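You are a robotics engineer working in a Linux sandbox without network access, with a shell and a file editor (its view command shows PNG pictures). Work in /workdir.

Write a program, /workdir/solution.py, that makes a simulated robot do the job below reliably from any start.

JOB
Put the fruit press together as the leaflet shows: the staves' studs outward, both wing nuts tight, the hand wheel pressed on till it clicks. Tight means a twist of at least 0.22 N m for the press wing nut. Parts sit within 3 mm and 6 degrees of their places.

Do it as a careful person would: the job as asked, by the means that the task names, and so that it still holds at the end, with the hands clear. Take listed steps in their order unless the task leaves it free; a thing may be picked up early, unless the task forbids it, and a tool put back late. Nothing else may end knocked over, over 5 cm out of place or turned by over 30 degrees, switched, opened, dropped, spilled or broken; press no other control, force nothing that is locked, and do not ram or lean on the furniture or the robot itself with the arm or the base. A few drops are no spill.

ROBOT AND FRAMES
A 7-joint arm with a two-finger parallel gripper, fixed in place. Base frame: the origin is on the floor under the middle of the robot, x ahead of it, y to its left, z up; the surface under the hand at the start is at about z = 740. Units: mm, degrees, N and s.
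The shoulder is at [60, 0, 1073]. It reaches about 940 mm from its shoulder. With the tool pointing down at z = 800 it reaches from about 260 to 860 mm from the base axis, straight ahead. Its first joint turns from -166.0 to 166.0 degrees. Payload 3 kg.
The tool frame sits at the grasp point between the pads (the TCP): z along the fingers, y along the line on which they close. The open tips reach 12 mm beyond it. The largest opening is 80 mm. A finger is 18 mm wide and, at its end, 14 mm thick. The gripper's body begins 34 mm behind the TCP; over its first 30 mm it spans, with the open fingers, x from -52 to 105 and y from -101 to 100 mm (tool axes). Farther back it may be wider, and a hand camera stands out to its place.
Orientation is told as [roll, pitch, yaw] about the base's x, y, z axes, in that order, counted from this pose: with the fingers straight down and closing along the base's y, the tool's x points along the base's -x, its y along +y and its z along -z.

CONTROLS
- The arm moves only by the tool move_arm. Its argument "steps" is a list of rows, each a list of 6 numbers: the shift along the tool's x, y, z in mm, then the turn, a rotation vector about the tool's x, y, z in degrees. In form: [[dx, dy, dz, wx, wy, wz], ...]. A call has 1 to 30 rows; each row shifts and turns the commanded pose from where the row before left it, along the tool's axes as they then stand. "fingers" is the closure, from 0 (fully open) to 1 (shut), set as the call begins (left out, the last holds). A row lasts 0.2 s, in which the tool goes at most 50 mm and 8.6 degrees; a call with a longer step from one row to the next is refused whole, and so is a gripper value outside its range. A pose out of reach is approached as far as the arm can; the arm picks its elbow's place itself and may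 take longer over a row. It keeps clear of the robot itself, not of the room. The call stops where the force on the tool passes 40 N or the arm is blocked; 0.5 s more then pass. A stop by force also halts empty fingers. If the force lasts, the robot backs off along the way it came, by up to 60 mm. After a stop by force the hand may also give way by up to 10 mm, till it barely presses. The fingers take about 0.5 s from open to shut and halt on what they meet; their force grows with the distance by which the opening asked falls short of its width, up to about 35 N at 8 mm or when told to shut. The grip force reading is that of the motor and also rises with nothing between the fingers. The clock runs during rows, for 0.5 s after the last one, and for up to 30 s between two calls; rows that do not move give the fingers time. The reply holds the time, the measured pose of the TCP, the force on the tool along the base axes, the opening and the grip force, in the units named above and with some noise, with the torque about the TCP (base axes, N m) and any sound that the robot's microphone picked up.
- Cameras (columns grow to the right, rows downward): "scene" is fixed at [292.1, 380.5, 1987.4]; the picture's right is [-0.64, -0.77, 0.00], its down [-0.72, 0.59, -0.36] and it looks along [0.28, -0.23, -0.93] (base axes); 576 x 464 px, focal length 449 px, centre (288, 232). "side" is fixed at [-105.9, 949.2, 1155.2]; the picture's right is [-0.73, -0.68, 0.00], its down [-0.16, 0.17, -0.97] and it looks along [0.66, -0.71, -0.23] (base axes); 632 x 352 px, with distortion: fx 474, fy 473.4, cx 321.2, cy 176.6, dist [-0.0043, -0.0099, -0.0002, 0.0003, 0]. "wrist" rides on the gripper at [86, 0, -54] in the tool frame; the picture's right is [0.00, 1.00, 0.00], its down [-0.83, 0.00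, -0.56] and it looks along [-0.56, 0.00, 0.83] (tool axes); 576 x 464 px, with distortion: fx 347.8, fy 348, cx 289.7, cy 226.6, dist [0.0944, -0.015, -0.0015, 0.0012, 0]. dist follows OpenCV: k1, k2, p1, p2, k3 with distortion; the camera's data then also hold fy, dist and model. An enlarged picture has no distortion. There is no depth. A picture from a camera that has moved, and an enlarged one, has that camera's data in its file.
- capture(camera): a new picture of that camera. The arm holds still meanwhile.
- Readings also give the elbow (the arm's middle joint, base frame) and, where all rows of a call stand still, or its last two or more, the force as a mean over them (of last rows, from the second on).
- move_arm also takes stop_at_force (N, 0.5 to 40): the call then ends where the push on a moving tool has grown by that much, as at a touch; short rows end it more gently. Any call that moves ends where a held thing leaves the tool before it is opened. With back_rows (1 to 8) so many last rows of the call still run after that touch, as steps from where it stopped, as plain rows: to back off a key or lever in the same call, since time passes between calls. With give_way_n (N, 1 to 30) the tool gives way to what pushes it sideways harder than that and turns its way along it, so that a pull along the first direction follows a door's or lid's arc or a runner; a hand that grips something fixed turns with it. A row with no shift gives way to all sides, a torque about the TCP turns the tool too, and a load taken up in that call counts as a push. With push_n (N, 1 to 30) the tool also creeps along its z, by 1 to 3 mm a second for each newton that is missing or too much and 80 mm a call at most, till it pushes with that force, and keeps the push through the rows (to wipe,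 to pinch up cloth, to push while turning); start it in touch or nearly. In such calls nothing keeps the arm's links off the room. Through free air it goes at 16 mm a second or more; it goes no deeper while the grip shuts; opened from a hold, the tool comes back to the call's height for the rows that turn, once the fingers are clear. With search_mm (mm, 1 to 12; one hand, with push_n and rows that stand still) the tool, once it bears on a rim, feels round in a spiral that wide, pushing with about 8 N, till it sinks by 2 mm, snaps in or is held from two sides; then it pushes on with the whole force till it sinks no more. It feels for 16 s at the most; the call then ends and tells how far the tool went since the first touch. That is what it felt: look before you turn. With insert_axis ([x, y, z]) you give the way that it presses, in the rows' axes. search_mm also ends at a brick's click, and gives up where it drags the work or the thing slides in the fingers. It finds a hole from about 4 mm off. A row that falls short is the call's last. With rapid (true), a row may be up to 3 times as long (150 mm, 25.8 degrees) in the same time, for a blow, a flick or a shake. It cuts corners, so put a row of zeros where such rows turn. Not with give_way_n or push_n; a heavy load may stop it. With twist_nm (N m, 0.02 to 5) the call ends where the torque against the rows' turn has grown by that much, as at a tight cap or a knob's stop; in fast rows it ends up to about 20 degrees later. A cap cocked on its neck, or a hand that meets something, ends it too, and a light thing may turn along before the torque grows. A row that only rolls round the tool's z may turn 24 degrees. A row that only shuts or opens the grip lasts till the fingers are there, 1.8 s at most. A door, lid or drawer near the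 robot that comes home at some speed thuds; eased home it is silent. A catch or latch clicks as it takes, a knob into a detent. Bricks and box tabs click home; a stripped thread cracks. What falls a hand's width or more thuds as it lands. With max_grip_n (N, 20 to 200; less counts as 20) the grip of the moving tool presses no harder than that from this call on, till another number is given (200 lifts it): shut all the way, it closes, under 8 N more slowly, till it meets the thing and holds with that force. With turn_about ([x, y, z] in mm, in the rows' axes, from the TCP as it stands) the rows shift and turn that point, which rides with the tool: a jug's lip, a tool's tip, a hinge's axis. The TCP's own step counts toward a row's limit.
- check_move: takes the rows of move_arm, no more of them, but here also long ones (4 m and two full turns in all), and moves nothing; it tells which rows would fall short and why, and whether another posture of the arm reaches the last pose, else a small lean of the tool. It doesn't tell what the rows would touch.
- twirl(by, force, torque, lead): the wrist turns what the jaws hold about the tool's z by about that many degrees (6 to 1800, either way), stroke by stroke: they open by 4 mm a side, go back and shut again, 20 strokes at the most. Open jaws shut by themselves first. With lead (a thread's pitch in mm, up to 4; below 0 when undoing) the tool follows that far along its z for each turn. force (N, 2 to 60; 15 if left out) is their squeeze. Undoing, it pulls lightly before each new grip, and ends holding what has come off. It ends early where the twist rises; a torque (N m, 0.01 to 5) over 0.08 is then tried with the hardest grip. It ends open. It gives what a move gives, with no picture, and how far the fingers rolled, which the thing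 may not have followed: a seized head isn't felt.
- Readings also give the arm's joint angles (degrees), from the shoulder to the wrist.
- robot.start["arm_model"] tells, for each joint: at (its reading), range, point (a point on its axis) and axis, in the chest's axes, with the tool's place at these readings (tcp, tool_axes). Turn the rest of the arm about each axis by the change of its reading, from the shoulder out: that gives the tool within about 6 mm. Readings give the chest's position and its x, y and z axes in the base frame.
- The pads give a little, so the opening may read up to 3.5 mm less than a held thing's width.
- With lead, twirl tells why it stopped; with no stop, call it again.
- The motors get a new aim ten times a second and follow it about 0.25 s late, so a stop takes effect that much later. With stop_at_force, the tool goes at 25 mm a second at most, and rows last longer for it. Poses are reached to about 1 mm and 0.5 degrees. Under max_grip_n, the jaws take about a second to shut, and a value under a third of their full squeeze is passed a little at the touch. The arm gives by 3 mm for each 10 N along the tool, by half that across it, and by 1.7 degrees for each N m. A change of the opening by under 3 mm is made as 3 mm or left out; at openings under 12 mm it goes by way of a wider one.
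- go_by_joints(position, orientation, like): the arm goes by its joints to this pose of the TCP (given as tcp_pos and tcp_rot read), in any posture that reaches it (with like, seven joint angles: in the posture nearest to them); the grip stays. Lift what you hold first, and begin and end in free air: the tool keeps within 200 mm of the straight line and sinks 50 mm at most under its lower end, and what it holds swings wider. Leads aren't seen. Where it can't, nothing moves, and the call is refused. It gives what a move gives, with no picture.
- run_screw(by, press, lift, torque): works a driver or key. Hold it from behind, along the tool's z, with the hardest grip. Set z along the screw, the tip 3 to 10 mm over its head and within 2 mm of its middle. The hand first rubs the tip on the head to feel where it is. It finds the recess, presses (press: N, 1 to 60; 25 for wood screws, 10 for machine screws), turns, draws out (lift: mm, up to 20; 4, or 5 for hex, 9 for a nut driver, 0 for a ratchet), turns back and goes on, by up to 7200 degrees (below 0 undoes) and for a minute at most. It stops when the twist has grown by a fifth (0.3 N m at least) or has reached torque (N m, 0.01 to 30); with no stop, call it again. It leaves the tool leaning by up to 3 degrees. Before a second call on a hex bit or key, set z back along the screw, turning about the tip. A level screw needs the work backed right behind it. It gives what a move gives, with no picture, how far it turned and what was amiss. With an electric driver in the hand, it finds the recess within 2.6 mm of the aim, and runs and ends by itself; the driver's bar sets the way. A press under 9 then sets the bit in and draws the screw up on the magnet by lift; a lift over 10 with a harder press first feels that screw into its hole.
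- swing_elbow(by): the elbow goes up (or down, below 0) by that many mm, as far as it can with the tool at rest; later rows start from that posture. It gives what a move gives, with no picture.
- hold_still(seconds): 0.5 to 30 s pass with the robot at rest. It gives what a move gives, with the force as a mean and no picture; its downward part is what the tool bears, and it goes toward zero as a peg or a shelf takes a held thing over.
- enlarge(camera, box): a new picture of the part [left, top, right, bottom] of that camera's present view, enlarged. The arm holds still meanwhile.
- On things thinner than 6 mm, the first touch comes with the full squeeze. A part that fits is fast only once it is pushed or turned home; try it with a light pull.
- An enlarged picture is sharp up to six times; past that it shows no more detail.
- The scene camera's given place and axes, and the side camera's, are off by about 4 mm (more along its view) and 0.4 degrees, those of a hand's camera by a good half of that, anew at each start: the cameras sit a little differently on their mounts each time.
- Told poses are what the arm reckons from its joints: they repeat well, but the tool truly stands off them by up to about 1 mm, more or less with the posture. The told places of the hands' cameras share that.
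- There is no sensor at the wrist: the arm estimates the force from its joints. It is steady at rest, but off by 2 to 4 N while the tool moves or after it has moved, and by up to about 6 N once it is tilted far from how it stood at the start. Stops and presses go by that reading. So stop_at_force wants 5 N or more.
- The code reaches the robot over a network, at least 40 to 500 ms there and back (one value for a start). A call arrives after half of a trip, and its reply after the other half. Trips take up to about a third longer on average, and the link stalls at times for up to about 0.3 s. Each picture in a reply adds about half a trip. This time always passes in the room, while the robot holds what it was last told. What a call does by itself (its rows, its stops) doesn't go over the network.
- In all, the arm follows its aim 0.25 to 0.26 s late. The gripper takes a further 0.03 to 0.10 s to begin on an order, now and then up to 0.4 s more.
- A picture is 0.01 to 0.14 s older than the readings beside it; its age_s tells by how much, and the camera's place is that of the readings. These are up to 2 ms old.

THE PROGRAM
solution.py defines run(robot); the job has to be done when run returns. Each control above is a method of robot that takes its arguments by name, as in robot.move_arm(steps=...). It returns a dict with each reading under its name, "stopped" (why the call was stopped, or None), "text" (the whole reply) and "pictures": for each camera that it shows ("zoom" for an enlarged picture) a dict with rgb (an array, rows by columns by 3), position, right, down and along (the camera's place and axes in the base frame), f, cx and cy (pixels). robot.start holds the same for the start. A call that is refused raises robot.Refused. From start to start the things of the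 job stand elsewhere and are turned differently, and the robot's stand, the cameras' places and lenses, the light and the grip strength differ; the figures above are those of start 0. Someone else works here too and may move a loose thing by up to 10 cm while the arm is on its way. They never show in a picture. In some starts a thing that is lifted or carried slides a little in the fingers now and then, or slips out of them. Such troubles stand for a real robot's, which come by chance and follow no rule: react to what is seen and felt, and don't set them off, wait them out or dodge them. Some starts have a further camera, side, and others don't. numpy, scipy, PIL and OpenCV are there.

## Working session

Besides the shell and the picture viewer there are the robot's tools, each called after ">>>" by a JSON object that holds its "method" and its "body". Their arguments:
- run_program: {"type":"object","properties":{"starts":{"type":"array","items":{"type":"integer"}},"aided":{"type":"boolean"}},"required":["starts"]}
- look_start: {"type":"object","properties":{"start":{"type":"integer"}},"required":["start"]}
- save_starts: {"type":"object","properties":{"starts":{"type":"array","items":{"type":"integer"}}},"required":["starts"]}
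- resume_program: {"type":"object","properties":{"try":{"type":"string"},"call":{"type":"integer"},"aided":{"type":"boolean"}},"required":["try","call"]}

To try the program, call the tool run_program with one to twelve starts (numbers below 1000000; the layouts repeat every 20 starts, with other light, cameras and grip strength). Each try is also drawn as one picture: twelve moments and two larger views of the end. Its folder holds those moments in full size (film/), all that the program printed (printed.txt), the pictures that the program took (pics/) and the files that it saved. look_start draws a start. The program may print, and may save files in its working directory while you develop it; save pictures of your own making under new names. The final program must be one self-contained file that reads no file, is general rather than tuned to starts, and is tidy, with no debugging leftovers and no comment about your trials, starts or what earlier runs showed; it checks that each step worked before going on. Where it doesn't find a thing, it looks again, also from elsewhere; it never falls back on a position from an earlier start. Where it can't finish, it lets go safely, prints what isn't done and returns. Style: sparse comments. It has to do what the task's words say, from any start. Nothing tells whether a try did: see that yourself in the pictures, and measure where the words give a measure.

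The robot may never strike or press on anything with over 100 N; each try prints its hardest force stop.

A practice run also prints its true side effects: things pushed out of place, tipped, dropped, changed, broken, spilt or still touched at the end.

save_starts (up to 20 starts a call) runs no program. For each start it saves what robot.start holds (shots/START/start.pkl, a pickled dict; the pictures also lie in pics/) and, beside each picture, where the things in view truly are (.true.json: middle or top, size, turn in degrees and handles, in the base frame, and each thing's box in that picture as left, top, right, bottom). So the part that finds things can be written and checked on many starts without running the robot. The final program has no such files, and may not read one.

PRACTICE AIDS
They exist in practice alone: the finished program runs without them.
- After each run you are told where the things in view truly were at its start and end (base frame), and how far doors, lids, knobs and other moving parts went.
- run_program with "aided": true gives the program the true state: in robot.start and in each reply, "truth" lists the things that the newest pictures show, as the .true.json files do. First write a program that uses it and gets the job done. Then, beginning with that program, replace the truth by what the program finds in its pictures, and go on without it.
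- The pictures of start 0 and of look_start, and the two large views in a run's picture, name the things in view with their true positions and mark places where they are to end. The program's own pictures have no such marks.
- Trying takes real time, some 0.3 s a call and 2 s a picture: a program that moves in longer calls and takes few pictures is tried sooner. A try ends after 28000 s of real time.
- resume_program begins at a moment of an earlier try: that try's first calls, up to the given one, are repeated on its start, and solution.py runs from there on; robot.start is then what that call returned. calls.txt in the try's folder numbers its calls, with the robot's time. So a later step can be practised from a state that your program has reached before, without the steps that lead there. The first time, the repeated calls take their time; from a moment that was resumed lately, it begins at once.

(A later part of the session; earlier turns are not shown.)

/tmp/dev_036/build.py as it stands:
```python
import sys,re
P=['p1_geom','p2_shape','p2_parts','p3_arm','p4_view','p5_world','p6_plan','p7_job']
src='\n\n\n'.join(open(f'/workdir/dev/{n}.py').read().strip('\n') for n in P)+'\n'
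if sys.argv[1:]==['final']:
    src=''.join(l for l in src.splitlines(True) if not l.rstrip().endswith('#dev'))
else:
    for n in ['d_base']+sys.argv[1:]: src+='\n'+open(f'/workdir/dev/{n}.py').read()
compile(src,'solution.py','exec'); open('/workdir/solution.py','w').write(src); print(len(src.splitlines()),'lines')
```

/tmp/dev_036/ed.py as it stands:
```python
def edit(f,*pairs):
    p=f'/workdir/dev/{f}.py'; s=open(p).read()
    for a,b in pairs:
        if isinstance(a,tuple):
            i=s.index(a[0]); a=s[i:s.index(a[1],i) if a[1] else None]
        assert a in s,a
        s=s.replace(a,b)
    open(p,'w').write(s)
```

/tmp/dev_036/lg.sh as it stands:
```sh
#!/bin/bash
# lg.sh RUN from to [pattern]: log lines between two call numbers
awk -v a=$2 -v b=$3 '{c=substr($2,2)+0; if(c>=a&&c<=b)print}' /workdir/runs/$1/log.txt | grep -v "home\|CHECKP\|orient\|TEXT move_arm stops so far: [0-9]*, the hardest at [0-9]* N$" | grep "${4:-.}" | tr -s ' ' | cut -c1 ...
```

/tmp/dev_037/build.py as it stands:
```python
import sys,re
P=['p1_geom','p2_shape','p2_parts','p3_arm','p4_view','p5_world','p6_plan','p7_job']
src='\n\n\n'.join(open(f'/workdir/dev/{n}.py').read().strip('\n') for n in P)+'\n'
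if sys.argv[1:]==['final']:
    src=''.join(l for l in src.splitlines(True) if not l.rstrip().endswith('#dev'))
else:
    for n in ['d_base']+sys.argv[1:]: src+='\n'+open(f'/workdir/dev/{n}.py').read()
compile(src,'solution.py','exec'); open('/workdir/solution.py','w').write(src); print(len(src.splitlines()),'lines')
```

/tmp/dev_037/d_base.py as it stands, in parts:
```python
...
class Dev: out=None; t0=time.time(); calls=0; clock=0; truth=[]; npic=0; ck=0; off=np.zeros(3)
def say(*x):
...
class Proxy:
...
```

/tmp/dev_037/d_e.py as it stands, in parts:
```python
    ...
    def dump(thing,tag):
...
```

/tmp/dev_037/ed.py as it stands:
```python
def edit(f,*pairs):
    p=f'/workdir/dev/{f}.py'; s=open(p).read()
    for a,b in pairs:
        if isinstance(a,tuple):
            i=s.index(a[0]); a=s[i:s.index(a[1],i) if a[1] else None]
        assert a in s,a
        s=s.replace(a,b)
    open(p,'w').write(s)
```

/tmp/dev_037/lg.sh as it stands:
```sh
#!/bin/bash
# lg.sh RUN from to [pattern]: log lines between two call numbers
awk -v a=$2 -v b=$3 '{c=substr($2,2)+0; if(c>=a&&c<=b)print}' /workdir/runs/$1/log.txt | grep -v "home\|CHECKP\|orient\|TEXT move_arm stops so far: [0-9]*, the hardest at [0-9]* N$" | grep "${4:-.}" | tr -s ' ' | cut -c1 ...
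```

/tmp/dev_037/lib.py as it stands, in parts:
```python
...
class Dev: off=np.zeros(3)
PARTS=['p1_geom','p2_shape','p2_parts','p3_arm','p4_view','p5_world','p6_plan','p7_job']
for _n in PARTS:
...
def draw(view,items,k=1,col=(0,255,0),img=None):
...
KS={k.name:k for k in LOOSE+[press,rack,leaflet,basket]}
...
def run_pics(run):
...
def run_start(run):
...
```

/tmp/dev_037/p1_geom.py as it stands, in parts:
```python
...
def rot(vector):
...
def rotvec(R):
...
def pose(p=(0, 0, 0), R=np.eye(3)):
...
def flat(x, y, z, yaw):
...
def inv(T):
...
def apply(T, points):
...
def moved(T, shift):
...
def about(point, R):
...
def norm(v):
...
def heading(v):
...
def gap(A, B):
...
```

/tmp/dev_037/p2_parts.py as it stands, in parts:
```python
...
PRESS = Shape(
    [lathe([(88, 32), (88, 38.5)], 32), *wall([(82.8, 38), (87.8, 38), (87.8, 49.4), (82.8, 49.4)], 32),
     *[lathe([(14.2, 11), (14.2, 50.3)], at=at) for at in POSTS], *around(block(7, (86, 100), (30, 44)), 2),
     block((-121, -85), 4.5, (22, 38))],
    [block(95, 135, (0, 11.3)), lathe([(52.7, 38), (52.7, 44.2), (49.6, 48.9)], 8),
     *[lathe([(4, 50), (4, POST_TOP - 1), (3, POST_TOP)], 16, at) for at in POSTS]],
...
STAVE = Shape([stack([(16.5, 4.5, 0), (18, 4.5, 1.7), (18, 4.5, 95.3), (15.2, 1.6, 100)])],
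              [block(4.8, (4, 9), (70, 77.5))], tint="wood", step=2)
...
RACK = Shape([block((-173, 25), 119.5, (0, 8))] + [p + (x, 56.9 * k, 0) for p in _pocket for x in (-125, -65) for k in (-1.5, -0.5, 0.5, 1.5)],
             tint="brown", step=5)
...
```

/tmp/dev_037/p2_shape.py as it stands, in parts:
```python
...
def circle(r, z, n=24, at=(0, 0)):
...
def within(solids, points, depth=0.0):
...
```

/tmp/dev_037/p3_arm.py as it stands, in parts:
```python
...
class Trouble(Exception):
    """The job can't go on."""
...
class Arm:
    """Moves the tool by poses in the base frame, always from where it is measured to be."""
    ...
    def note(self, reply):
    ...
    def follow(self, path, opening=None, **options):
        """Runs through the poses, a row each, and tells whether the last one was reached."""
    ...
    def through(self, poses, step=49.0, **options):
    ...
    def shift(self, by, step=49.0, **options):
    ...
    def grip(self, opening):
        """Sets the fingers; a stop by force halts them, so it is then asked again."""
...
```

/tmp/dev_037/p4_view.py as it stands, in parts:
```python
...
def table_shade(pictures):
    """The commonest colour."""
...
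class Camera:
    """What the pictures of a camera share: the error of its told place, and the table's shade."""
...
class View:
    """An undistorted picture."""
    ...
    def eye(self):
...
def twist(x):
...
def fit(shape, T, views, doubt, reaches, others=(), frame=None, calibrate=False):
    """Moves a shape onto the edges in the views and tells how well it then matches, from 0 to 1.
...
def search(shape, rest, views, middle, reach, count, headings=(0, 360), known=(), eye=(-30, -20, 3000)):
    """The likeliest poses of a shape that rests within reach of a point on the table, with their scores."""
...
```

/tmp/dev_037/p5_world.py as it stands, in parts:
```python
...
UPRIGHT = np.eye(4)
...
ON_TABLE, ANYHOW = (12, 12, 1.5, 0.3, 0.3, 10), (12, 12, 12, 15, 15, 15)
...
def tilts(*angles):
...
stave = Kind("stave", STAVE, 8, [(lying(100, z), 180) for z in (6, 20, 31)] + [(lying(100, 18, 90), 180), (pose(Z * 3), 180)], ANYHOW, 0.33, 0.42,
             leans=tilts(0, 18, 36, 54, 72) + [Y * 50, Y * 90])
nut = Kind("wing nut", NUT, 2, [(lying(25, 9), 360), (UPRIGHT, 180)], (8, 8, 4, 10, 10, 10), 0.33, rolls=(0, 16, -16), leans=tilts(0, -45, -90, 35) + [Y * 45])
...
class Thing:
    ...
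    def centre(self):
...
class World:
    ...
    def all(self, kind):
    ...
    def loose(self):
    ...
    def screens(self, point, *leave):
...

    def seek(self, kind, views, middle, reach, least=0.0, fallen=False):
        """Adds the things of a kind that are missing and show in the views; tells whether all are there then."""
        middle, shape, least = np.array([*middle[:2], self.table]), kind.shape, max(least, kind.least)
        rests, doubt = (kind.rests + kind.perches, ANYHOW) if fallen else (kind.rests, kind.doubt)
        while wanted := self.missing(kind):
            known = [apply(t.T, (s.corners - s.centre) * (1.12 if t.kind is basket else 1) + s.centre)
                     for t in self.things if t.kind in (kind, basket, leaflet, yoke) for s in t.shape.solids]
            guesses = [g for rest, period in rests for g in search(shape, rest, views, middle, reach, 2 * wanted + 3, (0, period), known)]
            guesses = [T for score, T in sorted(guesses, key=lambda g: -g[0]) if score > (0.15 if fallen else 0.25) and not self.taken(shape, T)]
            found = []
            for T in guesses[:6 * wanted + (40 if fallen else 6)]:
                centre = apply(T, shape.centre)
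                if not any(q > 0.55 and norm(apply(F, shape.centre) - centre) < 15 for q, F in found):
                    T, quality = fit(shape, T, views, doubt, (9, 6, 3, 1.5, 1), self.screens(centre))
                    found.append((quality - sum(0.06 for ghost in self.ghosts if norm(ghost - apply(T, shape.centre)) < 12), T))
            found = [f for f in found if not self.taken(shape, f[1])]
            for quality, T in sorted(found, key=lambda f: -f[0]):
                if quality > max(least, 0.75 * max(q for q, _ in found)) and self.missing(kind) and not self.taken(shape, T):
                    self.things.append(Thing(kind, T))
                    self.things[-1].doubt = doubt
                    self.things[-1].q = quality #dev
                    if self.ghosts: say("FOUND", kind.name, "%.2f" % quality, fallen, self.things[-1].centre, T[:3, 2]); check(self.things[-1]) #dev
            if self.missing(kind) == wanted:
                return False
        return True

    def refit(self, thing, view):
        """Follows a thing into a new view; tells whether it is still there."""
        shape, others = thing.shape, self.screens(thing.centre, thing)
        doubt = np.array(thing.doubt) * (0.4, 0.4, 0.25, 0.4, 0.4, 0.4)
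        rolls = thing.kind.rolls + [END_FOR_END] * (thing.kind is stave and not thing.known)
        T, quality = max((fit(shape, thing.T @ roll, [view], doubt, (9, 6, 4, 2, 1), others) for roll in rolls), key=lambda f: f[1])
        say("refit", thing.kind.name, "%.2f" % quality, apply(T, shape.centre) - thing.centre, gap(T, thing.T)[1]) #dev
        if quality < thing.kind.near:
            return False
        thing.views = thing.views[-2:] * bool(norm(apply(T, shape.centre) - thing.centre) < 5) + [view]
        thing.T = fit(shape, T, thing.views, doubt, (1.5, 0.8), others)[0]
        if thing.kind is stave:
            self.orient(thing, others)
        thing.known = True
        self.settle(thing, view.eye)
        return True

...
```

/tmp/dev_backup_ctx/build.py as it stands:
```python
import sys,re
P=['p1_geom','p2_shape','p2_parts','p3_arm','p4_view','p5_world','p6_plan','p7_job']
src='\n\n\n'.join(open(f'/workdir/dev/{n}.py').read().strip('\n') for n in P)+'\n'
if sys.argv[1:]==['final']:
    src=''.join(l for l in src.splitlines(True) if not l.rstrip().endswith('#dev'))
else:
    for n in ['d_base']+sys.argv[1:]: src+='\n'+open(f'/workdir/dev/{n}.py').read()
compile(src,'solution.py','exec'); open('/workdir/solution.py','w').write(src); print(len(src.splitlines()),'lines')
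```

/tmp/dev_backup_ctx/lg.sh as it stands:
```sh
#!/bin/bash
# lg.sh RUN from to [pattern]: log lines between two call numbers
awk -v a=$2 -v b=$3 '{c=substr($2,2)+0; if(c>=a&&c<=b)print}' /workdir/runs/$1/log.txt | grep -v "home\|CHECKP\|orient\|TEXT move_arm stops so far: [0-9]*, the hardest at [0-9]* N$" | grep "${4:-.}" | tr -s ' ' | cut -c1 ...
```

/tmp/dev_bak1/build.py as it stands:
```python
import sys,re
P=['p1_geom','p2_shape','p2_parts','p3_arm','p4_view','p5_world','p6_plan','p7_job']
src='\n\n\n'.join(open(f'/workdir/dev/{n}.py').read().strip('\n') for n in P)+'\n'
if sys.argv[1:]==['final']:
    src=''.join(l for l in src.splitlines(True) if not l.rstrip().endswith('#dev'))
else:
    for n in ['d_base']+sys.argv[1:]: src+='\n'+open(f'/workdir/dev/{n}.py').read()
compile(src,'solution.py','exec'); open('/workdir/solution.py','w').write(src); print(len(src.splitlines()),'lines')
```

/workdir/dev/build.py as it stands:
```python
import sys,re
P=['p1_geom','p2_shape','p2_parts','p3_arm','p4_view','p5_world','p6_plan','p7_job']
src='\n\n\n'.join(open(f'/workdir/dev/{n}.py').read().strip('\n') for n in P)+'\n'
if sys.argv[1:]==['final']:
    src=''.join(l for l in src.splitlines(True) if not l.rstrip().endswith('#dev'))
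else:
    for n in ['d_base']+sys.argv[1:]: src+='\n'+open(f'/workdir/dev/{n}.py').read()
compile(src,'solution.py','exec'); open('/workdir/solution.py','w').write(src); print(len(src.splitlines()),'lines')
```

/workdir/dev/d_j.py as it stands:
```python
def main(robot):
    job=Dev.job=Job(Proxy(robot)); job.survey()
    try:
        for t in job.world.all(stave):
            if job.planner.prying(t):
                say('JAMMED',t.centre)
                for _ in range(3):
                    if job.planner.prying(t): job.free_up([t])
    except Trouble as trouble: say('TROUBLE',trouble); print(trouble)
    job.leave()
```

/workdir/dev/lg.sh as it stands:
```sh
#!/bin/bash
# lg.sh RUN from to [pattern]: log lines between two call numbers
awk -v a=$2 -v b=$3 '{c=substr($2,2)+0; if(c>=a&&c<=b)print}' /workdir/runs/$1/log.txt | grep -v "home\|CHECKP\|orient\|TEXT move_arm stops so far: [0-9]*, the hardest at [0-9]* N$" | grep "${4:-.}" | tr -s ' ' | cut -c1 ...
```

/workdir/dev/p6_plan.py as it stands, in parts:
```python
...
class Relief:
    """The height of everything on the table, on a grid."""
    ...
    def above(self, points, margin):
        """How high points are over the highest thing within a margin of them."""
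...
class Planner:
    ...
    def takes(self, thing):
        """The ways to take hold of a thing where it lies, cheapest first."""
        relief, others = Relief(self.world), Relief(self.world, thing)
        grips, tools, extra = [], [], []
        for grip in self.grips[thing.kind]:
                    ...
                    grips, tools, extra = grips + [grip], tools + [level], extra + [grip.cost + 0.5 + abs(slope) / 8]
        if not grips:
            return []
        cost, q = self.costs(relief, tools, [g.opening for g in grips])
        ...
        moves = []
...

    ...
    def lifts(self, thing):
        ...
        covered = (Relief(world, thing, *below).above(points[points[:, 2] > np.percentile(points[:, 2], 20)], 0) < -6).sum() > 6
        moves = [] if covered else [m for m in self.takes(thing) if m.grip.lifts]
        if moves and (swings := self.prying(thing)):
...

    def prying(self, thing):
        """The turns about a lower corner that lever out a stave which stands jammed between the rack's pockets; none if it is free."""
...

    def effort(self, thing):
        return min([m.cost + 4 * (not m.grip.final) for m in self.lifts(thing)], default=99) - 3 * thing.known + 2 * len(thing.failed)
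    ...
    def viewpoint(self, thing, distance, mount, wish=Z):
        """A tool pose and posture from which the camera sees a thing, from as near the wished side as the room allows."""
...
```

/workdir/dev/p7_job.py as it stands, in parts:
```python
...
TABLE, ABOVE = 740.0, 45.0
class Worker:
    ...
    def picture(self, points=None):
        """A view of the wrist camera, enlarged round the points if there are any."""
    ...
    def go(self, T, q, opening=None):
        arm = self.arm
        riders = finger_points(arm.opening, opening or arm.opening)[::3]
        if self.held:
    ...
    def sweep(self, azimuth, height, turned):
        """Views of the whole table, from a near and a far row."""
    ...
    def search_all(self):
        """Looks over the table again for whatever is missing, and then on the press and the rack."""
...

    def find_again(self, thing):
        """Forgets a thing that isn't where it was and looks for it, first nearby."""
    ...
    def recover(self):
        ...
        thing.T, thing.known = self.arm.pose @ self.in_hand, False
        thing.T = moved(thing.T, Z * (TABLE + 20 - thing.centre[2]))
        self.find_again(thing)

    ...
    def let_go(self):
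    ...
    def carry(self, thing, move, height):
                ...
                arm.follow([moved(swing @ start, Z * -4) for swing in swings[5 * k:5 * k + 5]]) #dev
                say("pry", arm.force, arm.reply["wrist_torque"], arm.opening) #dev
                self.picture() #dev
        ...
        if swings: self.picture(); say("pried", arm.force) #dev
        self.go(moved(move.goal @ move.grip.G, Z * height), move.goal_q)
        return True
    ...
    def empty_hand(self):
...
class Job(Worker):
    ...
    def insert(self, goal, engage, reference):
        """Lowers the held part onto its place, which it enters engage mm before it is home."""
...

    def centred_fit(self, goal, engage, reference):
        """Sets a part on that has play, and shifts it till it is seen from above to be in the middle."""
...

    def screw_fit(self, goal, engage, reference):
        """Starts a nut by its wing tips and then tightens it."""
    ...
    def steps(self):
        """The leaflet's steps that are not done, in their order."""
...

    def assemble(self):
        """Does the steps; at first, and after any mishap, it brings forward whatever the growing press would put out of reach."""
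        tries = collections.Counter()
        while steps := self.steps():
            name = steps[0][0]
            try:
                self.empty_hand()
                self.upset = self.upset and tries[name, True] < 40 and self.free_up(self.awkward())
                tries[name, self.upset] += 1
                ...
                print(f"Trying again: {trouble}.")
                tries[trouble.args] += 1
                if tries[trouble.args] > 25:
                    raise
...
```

View /tmp/a.png

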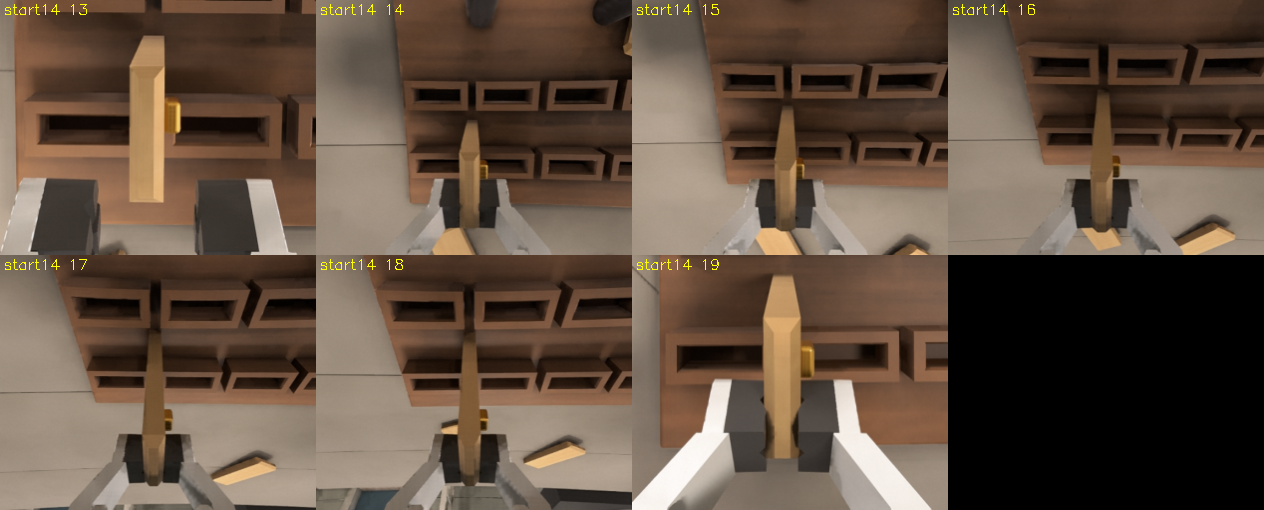

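```bash
cd /workdir && ls runs/038_start14/film; cat runs/038_start14/calls.txt | sed -n 28,44p | cut -c1-120; cat > /tmp/t.py <<'E'
exec(open('/workdir/dev/lib.py').read())
P=run_pics('038_start14'); cam=Camera(run_start('038_start14'))
cam.error=twist(np.array([1.7,-2,-.4,-.3,.1,-.2]))
V=[View(cam,80,p) for p in P[:8]]; cam.table=table_shade([v.rgb for v in V])
s,T=search(RACK,UPRIGHT,V,np.array([690,400,740.]),200,1)[0]; T,q=fit(RACK,T,V,ON_TABLE,(9,6,3,1.5,1)); print(q,T[:3,3],heading(T[:,0]))
for i in range(13,18):
    v=View(cam,9,P[i]); T2,q=fit(RACK,T,[v],(10,10,10,10,10,10),(12,9,6,4,3,1.5,1,1)); print(i+1,round(q,2),T2[:3,3],rotvec(T2[:3,:3]),v.tool[:3,3],v.tool[:3,2]); T=T2
E
python3 /tmp/t.py
```

```text
00_0s.png
01_5s.png
02_15s.png
03_21s.png
04_54s.png
05_60s.png
06_72s.png
07_79s.png
08_84s.png
09_93s.png
10_98s.png
11_102s.png
28 73.9 s move_arm
29 75.9 s move_arm
30 77.0 s move_arm
31 78.6 s move_arm
32 78.7 s capture
33 80.4 s move_arm
34 80.6 s capture
35 82.3 s move_arm
36 82.4 s capture
37 84.1 s move_arm
38 84.2 s capture
39 85.7 s move_arm
40 85.8 s capture
41 92.8 s move_arm
42 95.0 s move_arm
43 95.1 s enlarge
44 96.3 s move_arm
0.5952659843385283 [715.17 384.4  738.91] 0.011214241268801764
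14 0.55 [724.92 383.83 739.02] [ 0.12  0.4  -0.31] [610.52 440.62 839.04] [ 0.38 -0.   -0.93]
15 0.16 [722.75 381.66 743.73] [ 1.99 -6.95 -2.66] [626.4  440.33 839.5 ] [ 0.2  -0.01 -0.98]
16 0.19 [718.67 372.72 756.63] [  4.59 -16.15  -6.71] [642.97 439.84 839.67] [ 0.03 -0.01 -1.  ]
17 0.18 [710.28 366.01 768.03] [  5.78 -27.38 -12.38] [661.18 441.04 840.77] [-0.13 -0.01 -0.99]
18 0.22 [706.18 367.25 778.4 ] [  8.63 -31.68 -14.7 ] [660.24 439.61 858.01] [-0.17  0.01 -0.99]
```

```bash
cd /workdir && python3 - <<'E'
import cv2,numpy as np
a=[cv2.imread(f'runs/038_start14/film/{n}.png') for n in ('07_79s','08_84s')]
print(a[0].shape); cv2.imwrite('/tmp/a.png',np.hstack(a))
E
```

```text
(400, 640, 3)
```

View /tmp/a.png

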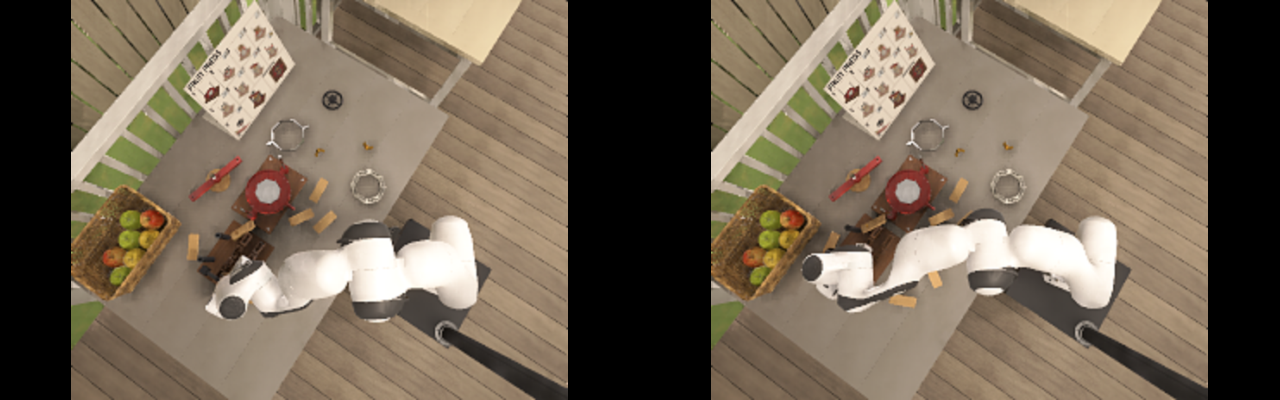

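```bash
cd /workdir && cat > /tmp/t.py <<'E'
exec(open('/workdir/dev/lib.py').read())
P=run_pics('038_start14'); cam=Camera(run_start('038_start14'))
cam.error=twist(np.array([1.7,-2,-.4,-.3,.1,-.2]))
V=[View(cam,80,p) for p in P[:8]]; cam.table=table_shade([v.rgb for v in V])
T=flat(715.2,384.4,740,0); ims=[]
for i in range(13,18):
    v=View(cam,9,P[i]); best=[]
    for a in range(0,41,8):
      for dx in (-10,0,10,20,30):
       for yaw in (-8,0,8):
        T0=moved(about(np.array([740,440,740.]),rot(Y*a)@rot(Z*yaw))@T,X*dx)
        T2,q=fit(RACK,T0,[v],(10,10,10,10,10,10),(9,6,4,3,1.5,1)); best.append((q,T2))
    q,T2=max(best,key=lambda b:b[0]); print(i+1,round(q,2),T2[:3,3],rotvec(T2[:3,:3]),'lowest',apply(T2,RACK.hull.corners)[:,2].min(),flush=True)
    ims.append(draw(v,[(RACK,T2)]))
cv2.imwrite('/tmp/a.png',np.hstack([ims[1],ims[3]])[...,::-1])
E
OMP_NUM_THREADS=1 python3 /tmp/t.py
```

```text
14 0.55 [724.95 383.83 739.08] [ 0.09  0.39 -0.31] lowest 738.7288442481772
15 0.53 [738.79 382.87 738.68] [ 0.19  0.79 -0.56] lowest 737.9513887238116
16 0.27 [738.   382.6  740.22] [ 0.1  -0.18 -0.7 ] lowest 739.47395801088
17 0.21 [711.15 383.45 739.01] [ 0.11  0.52 -1.49] lowest 738.5693426529433
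18 0.24 [745.66 385.58 746.68] [ 2.28  3.4  -1.1 ] lowest 740.4984763935508
```

View /tmp/a.png

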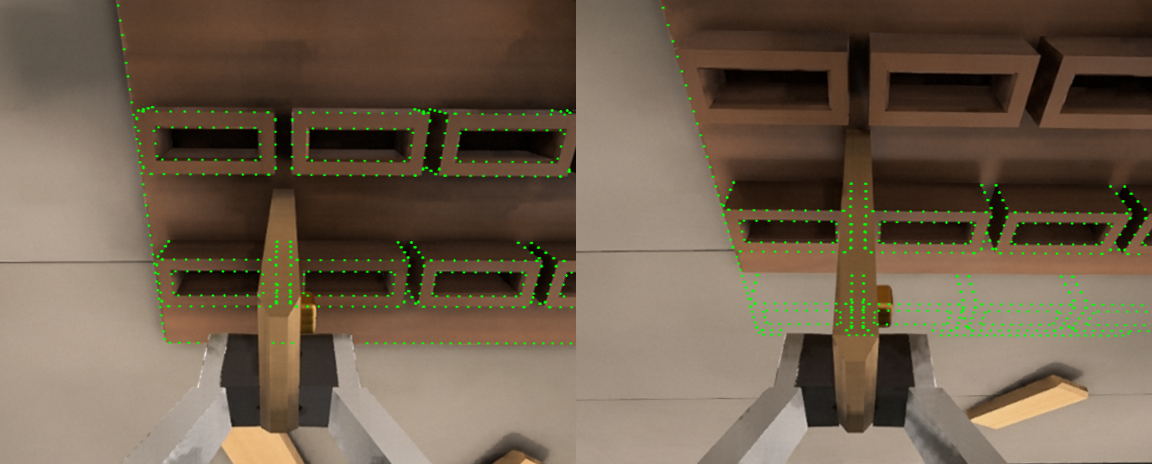

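```bash
cd /workdir && cat > /tmp/e.py <<'E'
import sys; sys.path.insert(0,'/workdir/dev')
from ed import edit
edit('p6_plan',
("moves = [m for m, c in zip(moves, cost) if np.isfinite(c)]","moves = [m for m, c in zip(moves, cost) if np.isfinite(c) and m.grip.width > 30]"))
edit('p7_job',
("""            for k in range(4): #dev
                arm.follow([moved(swing @ start, Z * -4) for swing in swings[5 * k:5 * k + 5]]) #dev
""","""            for k in range(7): #dev
                arm.follow([moved(swing @ start, Z * -8) for swing in swings[3 * k:3 * k + 3]]) #dev
"""),
("""        if swings: self.picture(); say("pried", arm.force) #dev
""","""        if swings: self.picture(); say("pried", arm.force); raise Trouble("x") #dev
"""))
E
python3 /tmp/e.py; sed -i 's/    job.leave()//; s/range(3)/range(5)/' dev/d_j.py; python3 dev/build.py d_j
```

```text
1940 lines
```

>>> {"method": "run_program", "body": {"starts": [14], "aided": true}}

```text
start 14: the program ran to its end; ended at 112 s after 55 calls; force stops 0; side effects: none; picture: runs/039_start14/film.png
truly, at the start (base frame, mm): stave ring middle [376.0, -140.0, 751.0], turned -18.0 degrees; basket stave middle [432.0, 309.0, 746.0], turned 57.0 degrees; basket stave middle [681.0, 278.0, 766.0], turned -21.0 degrees; basket stave middle [473.0, 452.0, 746.0], turned -66.0 degrees; basket stave middle [532.0, -20.0, 746.0], turned 4.0 degrees; basket stave middle [816.0, 437.0, 746.0], turned 31.0 degrees; basket stave middle [610.0, 439.0, 799.0], turned 0.0 degrees; basket stave middle [441.0, 73.0, 746.0], turned -14.0 degrees; basket stave middle [530.0, 110.0, 746.0], turned 151.0 degrees; basket hoop middle [768.0, -144.0, 749.0], turned 149.0 degrees; press yoke middle [896.0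, 170.0, 789.0], turned -105.0 degrees; post sleeve middle [715.0, 435.0, 810.0], turned -90.0 degrees; post sleeve middle [715.0, 335.0, 810.0], turned -90.0 degrees; press wing nut middle [620.0, -156.0, 749.0], turned -116.0 degrees; press wing nut middle [467.0, -286.0, 749.0], turned 5.0 degrees; hand wheel middle [702.0, -383.0, 755.0], turned 86.0 degrees
truly, at the end (base frame, mm): stave ring middle [376.0, -140.0, 751.0], turned -18.0 degrees; basket stave middle [432.0, 309.0, 746.0], turned 57.0 degrees; basket stave middle [693.0, 281.0, 758.0], turned -27.0 degrees; basket stave middle [473.0, 452.0, 746.0], turned -66.0 degrees; basket stave middle [532.0, -20.0, 746.0], turned 4.0 degrees; basket stave middle [816.0, 437.0, 746.0], turned 31.0 degrees; basket stave middle [627.0, 449.0, 799.0], turned -2.0 degrees; basket stave middle [441.0, 73.0, 746.0], turned -14.0 degrees; basket stave middle [530.0, 110.0, 746.0], turned 151.0 degrees; basket hoop middle [768.0, -144.0, 749.0], turned 149.0 degrees; press yoke middle [896.0, 170.0, 789.0], turned -105.0 degrees; post sleeve middle [730.0, 440.0, 811.0], turned -91.0 degrees; post sleeve middle [391.0, -455.0, 802.0], turned 129.0 degrees; press wing nut middle [620.0, -156.0, 749.0], turned -116.0 degrees; press wing nut middle [467.0, -286.0, 749.0], turned 5.0 degrees; hand wheel middle [702.0, -383.0, 755.0], turned 86.0 degrees
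a part slipped
```

```bash
cd /workdir && N=50 dev/lg.sh 039_start14 22 160 "MOVE\|pry\|pried\|TEXT\|gripped\|TROU\|EXC\|DRAG"
```

```text
72 c26 p13 MOVE sleeve [716.3 334.8 810.4] cost 6.0 w 22 G [ 0. 0. 117.] [ 0. 0. -1.] z [ 0. 0. -1.] -> [ 389.8 -455.5 740.1] [0. 0. 1.]
80 c32 p14 gripped 21.80 22 47.00 [-0.1 1.1 0.7]
93 c42 p15 MOVE stave [610.1 439. 800. ] cost 21.4 w 36 G [ 0. 14.1 77.9] [ 0. -0.6 -0.8] z [-0. 0.7 -0.8] -> [364.3 621.1 740.1] [0. 0. 1.]
107 c50 p16 gripped 34.70 36 46.60 [-1.1 -1. 0.6]
109 c51 p16 pry [-4.9 -0.6 12.2] [0.06, -0.08, 0.27] 35.10
110 c53 p17 pry [-6.7 1.8 17.3] [-0.01, -0.6, 0.03] 35.50
112 c55 p18 TEXT move_arm stopped in row 3: the held thing left the tool; the commanded pose is now the measured one
112 c55 p18 TROUBLE a part slipped
```

```bash
cd /workdir && cat > dev/d_k.py <<'E'
def main(robot):
    r=Proxy(robot); arm=Arm(r)
    def rep(tag):
        r.capture(camera='scene'); s=[t for t in Dev.truth if 'stave' in t['name'] and norm(np.array(t['centre'][:2])-(610,439))<60]
        r.capture(camera='wrist'); s+=[t for t in Dev.truth if 'stave' in t['name'] and norm(np.array(t['centre'][:2])-(610,439))<60]
        say(tag,arm.force,arm.reply['wrist_torque'],arm.opening,arm.pose[:3,3],[(t['centre'],t['tilt']) for t in s][:1],[(t['centre'],t['tilt']) for t in Dev.truth if 'sleeve' in t['name'] or 'holder' in t['name']])
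    rep('start'); arm.shift(Z*8,4); rep('up')
    for k in range(4):
        arm.note(r.hold_still(seconds=25)); rep('held')
E
python3 dev/build.py d_k
```

```text
1939 lines
```

>>> {"method": "resume_program", "body": {"try": "runs/038_start14", "call": 30, "aided": true}}

```text
start 14: the program ran to its end; ended at 183 s after 17 calls; force stops 0; side effects: press stave is still touched; picture: runs/040_start14/film.png
truly, at the start (base frame, mm): stave ring middle [376.0, -140.0, 751.0], turned -18.0 degrees; basket stave middle [432.0, 309.0, 746.0], turned 57.0 degrees; basket stave middle [681.0, 278.0, 766.0], turned -21.0 degrees; basket stave middle [473.0, 452.0, 746.0], turned -66.0 degrees; basket stave middle [532.0, -20.0, 746.0], turned 4.0 degrees; basket stave middle [816.0, 437.0, 746.0], turned 31.0 degrees; basket stave middle [610.0, 439.0, 799.0], turned 0.0 degrees; basket stave middle [441.0, 73.0, 746.0], turned -14.0 degrees; basket stave middle [530.0, 110.0, 746.0], turned 151.0 degrees; basket hoop middle [768.0, -144.0, 749.0], turned 149.0 degrees; press yoke middle [896.0, 170.0, 789.0], turned -105.0 degrees; post sleeve middle [715.0, 435.0, 810.0], turned -90.0 degrees; post sleeve middle [715.0, 335.0, 810.0], turned -90.0 degrees; press wing nut middle [620.0, -156.0, 749.0], turned -116.0 degrees; press wing nut middle [467.0, -286.0, 749.0], turned 5.0 degrees; hand wheel middle [702.0, -383.0, 755.0], turned 86.0 degrees
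truly, at the end (base frame, mm): stave ring middle [376.0, -140.0, 751.0], turned -18.0 degrees; basket stave middle [432.0, 309.0, 746.0], turned 57.0 degrees; basket stave middle [683.0, 277.0, 759.0], turned -22.0 degrees; basket stave middle [473.0, 452.0, 746.0], turned -66.0 degrees; basket stave middle [532.0, -20.0, 746.0], turned 4.0 degrees; basket stave middle [816.0, 437.0, 746.0], turned 31.0 degrees; basket stave middle [610.0, 438.0, 806.0], turned 0.0 degrees; basket stave middle [441.0, 73.0, 746.0], turned -14.0 degrees; basket stave middle [530.0, 110.0, 746.0], turned 151.0 degrees; basket hoop middle [768.0, -144.0, 749.0], turned 149.0 degrees; press yoke middle [896.0, 170.0, 789.0], turned -105.0 degrees; post sleeve middle [717.0, 434.0, 811.0], turned -90.0 degrees; post sleeve middle [716.0, 334.0, 811.0], turned -90.0 degrees; press wing nut middle [620.0, -156.0, 749.0], turned -116.0 degrees; press wing nut middle [467.0, -286.0, 749.0], turned 5.0 degrees; hand wheel middle [702.0, -383.0, 755.0], turned 86.0 degrees
```

```bash
cd /workdir && cat runs/040_start14/log.txt | cut -c1-260
```

```text
0 c2 p2 start [ 0.  -0.7  0.8] [0.04, -0.05, 0.16] 8.20 [598.  440.8 839.2] [([610.0, 438.0, 799.0], 0)] [([715.0, 435.0, 810.0], 0), ([715.0, 335.0, 810.0], 0)]
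78 c5 p4 up [-1.3 -0.3 -4.5] [0.29, 0.27, 0.07] 8.60 [598.1 440.4 845.4] [([609.0, 439.0, 805.0], 1)] [([716.0, 434.0, 814.0], 2), ([715.0, 334.0, 812.0], 2)]
104 c8 p6 held [-1.5  0.2 -2.6] [0.03, -0.13, 0.13] 8.20 [598.5 440.8 846. ] [([610.0, 438.0, 806.0], 0)] [([717.0, 434.0, 812.0], 3), ([717.0, 334.0, 812.0], 3)]
130 c11 p8 held [-1.4  0.1 -2.7] [0.02, -0.15, 0.12] 8.20 [598.6 440.8 846. ] [([610.0, 438.0, 806.0], 0)] [([717.0, 434.0, 811.0], 2), ([717.0, 334.0, 811.0], 2)]
156 c14 p10 held [-1.3  0.  -2.7] [0.0, -0.14, 0.11] 8.20 [598.6 440.8 846. ] [([610.0, 438.0, 806.0], 0)] [([717.0, 434.0, 811.0], 2), ([717.0, 334.0, 811.0], 2)]
182 c17 p12 held [-1.4  0.  -2.6] [0.01, -0.14, 0.1] 8.20 [598.5 440.8 846. ] [([610.0, 438.0, 806.0], 0)] [([717.0, 434.0, 811.0], 2), ([716.0, 334.0, 811.0], 2)]
182 c17 p12 END 530.74 cpu 1.47 MB 91
```

```bash
cd /workdir && cat > /tmp/e.py <<'E'
import sys; sys.path.insert(0,'/workdir/dev')
from ed import edit
edit('p6_plan',
(('        moves = [] if covered else [m for m in self.takes(thing) if m.grip.lifts]','    def effort'),
'''        return [] if covered else [m for m in self.takes(thing) if m.grip.lifts]

'''),
("        if not grips:\n            return []","        if not grips or self.world.wedged(thing):\n            return []"),
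("        if thing.kind is stave:\n            options.append(","        if thing.kind in (stave, nut):\n            options.append("))
edit('p5_world',
("leans=tilts(0, 18, 36, 54, 72) + [Y * 50, Y * 90])","leans=tilts(0, 18, 36, 54, 72, -90) + [Y * 50, Y * 90])"),
("    def seek(self, kind, views, middle,",'''    def wedged(self, thing):
        """Whether a stave stands crosswise in the gap between two pockets of the rack, which would come up with it."""
        for holder in self.all(rack) if thing.kind is stave else ():
            T = inv(holder.T) @ thing.T
            if abs(T[0, 0]) > 0.8 and abs(T[2, 2]) > 0.97:
                return all(within(RACK.solids, apply(T, STAVE.cloud) + shift).any() for shift in (*circle(3, 3, 8), *circle(1.5, 3, 8), Z * 3))
        return False

    def seek(self, kind, views, middle,'''))
edit('p7_job',
(("        arm = self.arm\n        if swings := self.planner.prying(thing):","        self.go(moved(move.goal @ move.grip.G, Z * height), move.goal_q)"),
"        self.arm.through([moved(self.arm.pose, Z * 2), moved(self.arm.pose, Z * 25)], step=15)\n"),
("        thing.T = moved(thing.T, Z * (TABLE + 20 - thing.centre[2]))\n","        thing.T = moved(thing.T, Z * (20 - Relief(self.world, thing).above(thing.centre, 20)))\n"),
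("    def find_again(self, thing):",'''    def take_stock(self):
        """Forgets the loose things that are no longer where they were, and looks for them."""
        world, views = self.world, self.sweep(heading(self.base[:3, 3] - self.arm.kin.shoulder), 490, 0)
        for thing in world.loose():
            T, quality = fit(thing.shape, thing.T, views, thing.doubt, (6, 3, 1.5, 1), world.screens(thing.centre, thing))
            say("stock", thing.kind.name, "%.2f" % quality, apply(T, thing.shape.centre) - thing.centre) #dev
            thing.known = thing.known and gap(T, thing.T)[0] < 5
            if quality < thing.kind.least:
                world.things.remove(thing)
        self.search_all()
        self.upset = True

    def find_again(self, thing):'''),
(("    def centred_fit(self, goal, engage, reference):","    def screw_fit"),
'''    def off_centre(self, thing):
        """How far a part has to move to be at its place, as seen from above; infinite if it isn't seen there."""
        base = self.world.all(press)[0]
        self.go(*self.planner.viewpoint(thing, 280, self.camera.mount))
        view = self.picture(apply(base.T, PRESS.hull.corners))
        (seen, quality), (under, _) = (fit(t.shape, t.T, [view], (2, 2, 0.3, 0.1, 0.1, 1), (5, 3, 2, 1, 0.6), self.world.screens(t.centre, t))
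                                       for t in (thing, base))
        say("centre", "%.2f %.2f" % (quality, _), (under @ inv(base.T) @ thing.T - seen)[:3, 3]) #dev
        return (under @ inv(base.T) @ thing.T - seen)[:3, 3] * (1, 1, 0) if quality > 0.33 else np.full(3, np.inf)

    def centred_fit(self, goal, engage, reference):
        """Sets a part on that has play, and shifts it till it is in the middle."""
        arm, thing = self.arm, self.held
        self.insert(goal, engage, reference)
        tool = arm.pose
        for _ in range(4):
            self.let_go()
            thing.T = goal
            miss = self.off_centre(thing)
            if not 1.6 < norm(miss) < 6:
                break
            self.go(moved(tool, Z * ABOVE), self.move.goal_q, self.move.grip.opening)
            arm.through([moved(tool, Z * 20), tool], step=10)
            arm.grip(0)
            self.held, tool = thing, moved(tool, 0.85 * miss)
            arm.through([tool], step=1)
        else:
            self.let_go()
        return goal

'''),
("    def assemble(self):",'''    def review(self):
        """The hoop lies loose on the studs, so it is looked at once more before the yoke covers it."""
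        for thing in self.world.all(hoop):
            if thing.placed and norm(self.off_centre(thing)) > 2.4:
                thing.placed, thing.known, thing.doubt, self.upset = False, False, ANYHOW, True

    def assemble(self):'''),
("""        tries = collections.Counter()
        while steps := self.steps():
            name = steps[0][0]
            try:
                self.empty_hand()
""","""        tries, in_doubt = collections.Counter(), False
        while steps := self.steps():
            name = steps[0][0]
            try:
                self.empty_hand()
                if in_doubt:
                    in_doubt = self.take_stock()
                if name == "yoke" and not self.upset:
                    self.review()
"""),
("""                tries[trouble.args] += 1
""","""                in_doubt = isinstance(trouble, Blocked)
                tries[trouble.args] += 1
"""))
E
python3 /tmp/e.py; grep -n "lying\b" dev/p5_world.py | head -3; cat > dev/heldtune.py <<'E'
exec(open('/workdir/dev/lib.py').read())
out=[]; files=sorted(glob.glob('/workdir/runs/03[5-7]*/held*.pkl'))[int(sys.argv[1])::2]
class C(Camera):
    def __init__(s,d): s.mount,s.error,s.table=d['mount'],d['error'],d['table']
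def load(f):
    d=pickle.load(open(f,'rb')); rgb=cv2.imdecode(d['jpg'],1); T=d['told']
    return d,View(C(d),d['opening'],dict(rgb=rgb,position=T[:3,3],right=T[:3,0],down=T[:3,1],along=T[:3,2],f=d['f'],cx=d['middle'][0]+.5,cy=d['middle'][1]+.5))
if __name__=='__main__':
  for f in files:
    d,view=load(f); kind=KS[d['kind']]; before=d['before']
    swings=[moved(about(view.tool[:3,3],rot(view.tool[:3,1]*a))@before,Z*-drop) for a,drop in ((0,0),(0,4.5),(0,9),(5,2),(-5,2))]
    trials=[(before,roll,(2,.5,2,1.5,.1,1.5)) for roll in kind.rolls]+[(T,np.eye(4),(3,.5,3,1.5,5,1.5)) for T in swings]
    res=[]
    for start,roll,doubt in trials:
        T,q=fit(kind.shape,start@roll,[view],doubt,(5,3,1.5,.8,.5),frame=view.tool); res.append((q,T@inv(roll)))
    out.append(dict(f=f,kind=d['kind'],before=before,tool=view.tool,res=res,truth=d['truth'],final=d['final'],opening=d['opening']))
  pickle.dump(out,open('/tmp/held%s.pkl'%sys.argv[1],'wb'))
E
export OMP_NUM_THREADS=1; time (python3 dev/heldtune.py 0 & python3 dev/heldtune.py 1; wait)
```

```text
9:def lying(length, height, roll=0):
34:sleeve = Kind("sleeve", SLEEVE, 2, [(lying(125, 11), 180), (pose(Z * 4), 1)], (12, 12, 6, 4, 4, 10), 0.33, leans=tilts(0, 18, 36, 54, 72))
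39:stave = Kind("stave", STAVE, 8, [(lying(100, z), 180) for z in (6, 20, 31)] + [(lying(100, 18, 90), 180), (pose(Z * 3), 180)], ANYHOW, 0.33, 0.42,
real	0m38.932s
user	1m14.727s
sys	0m0.667s
```

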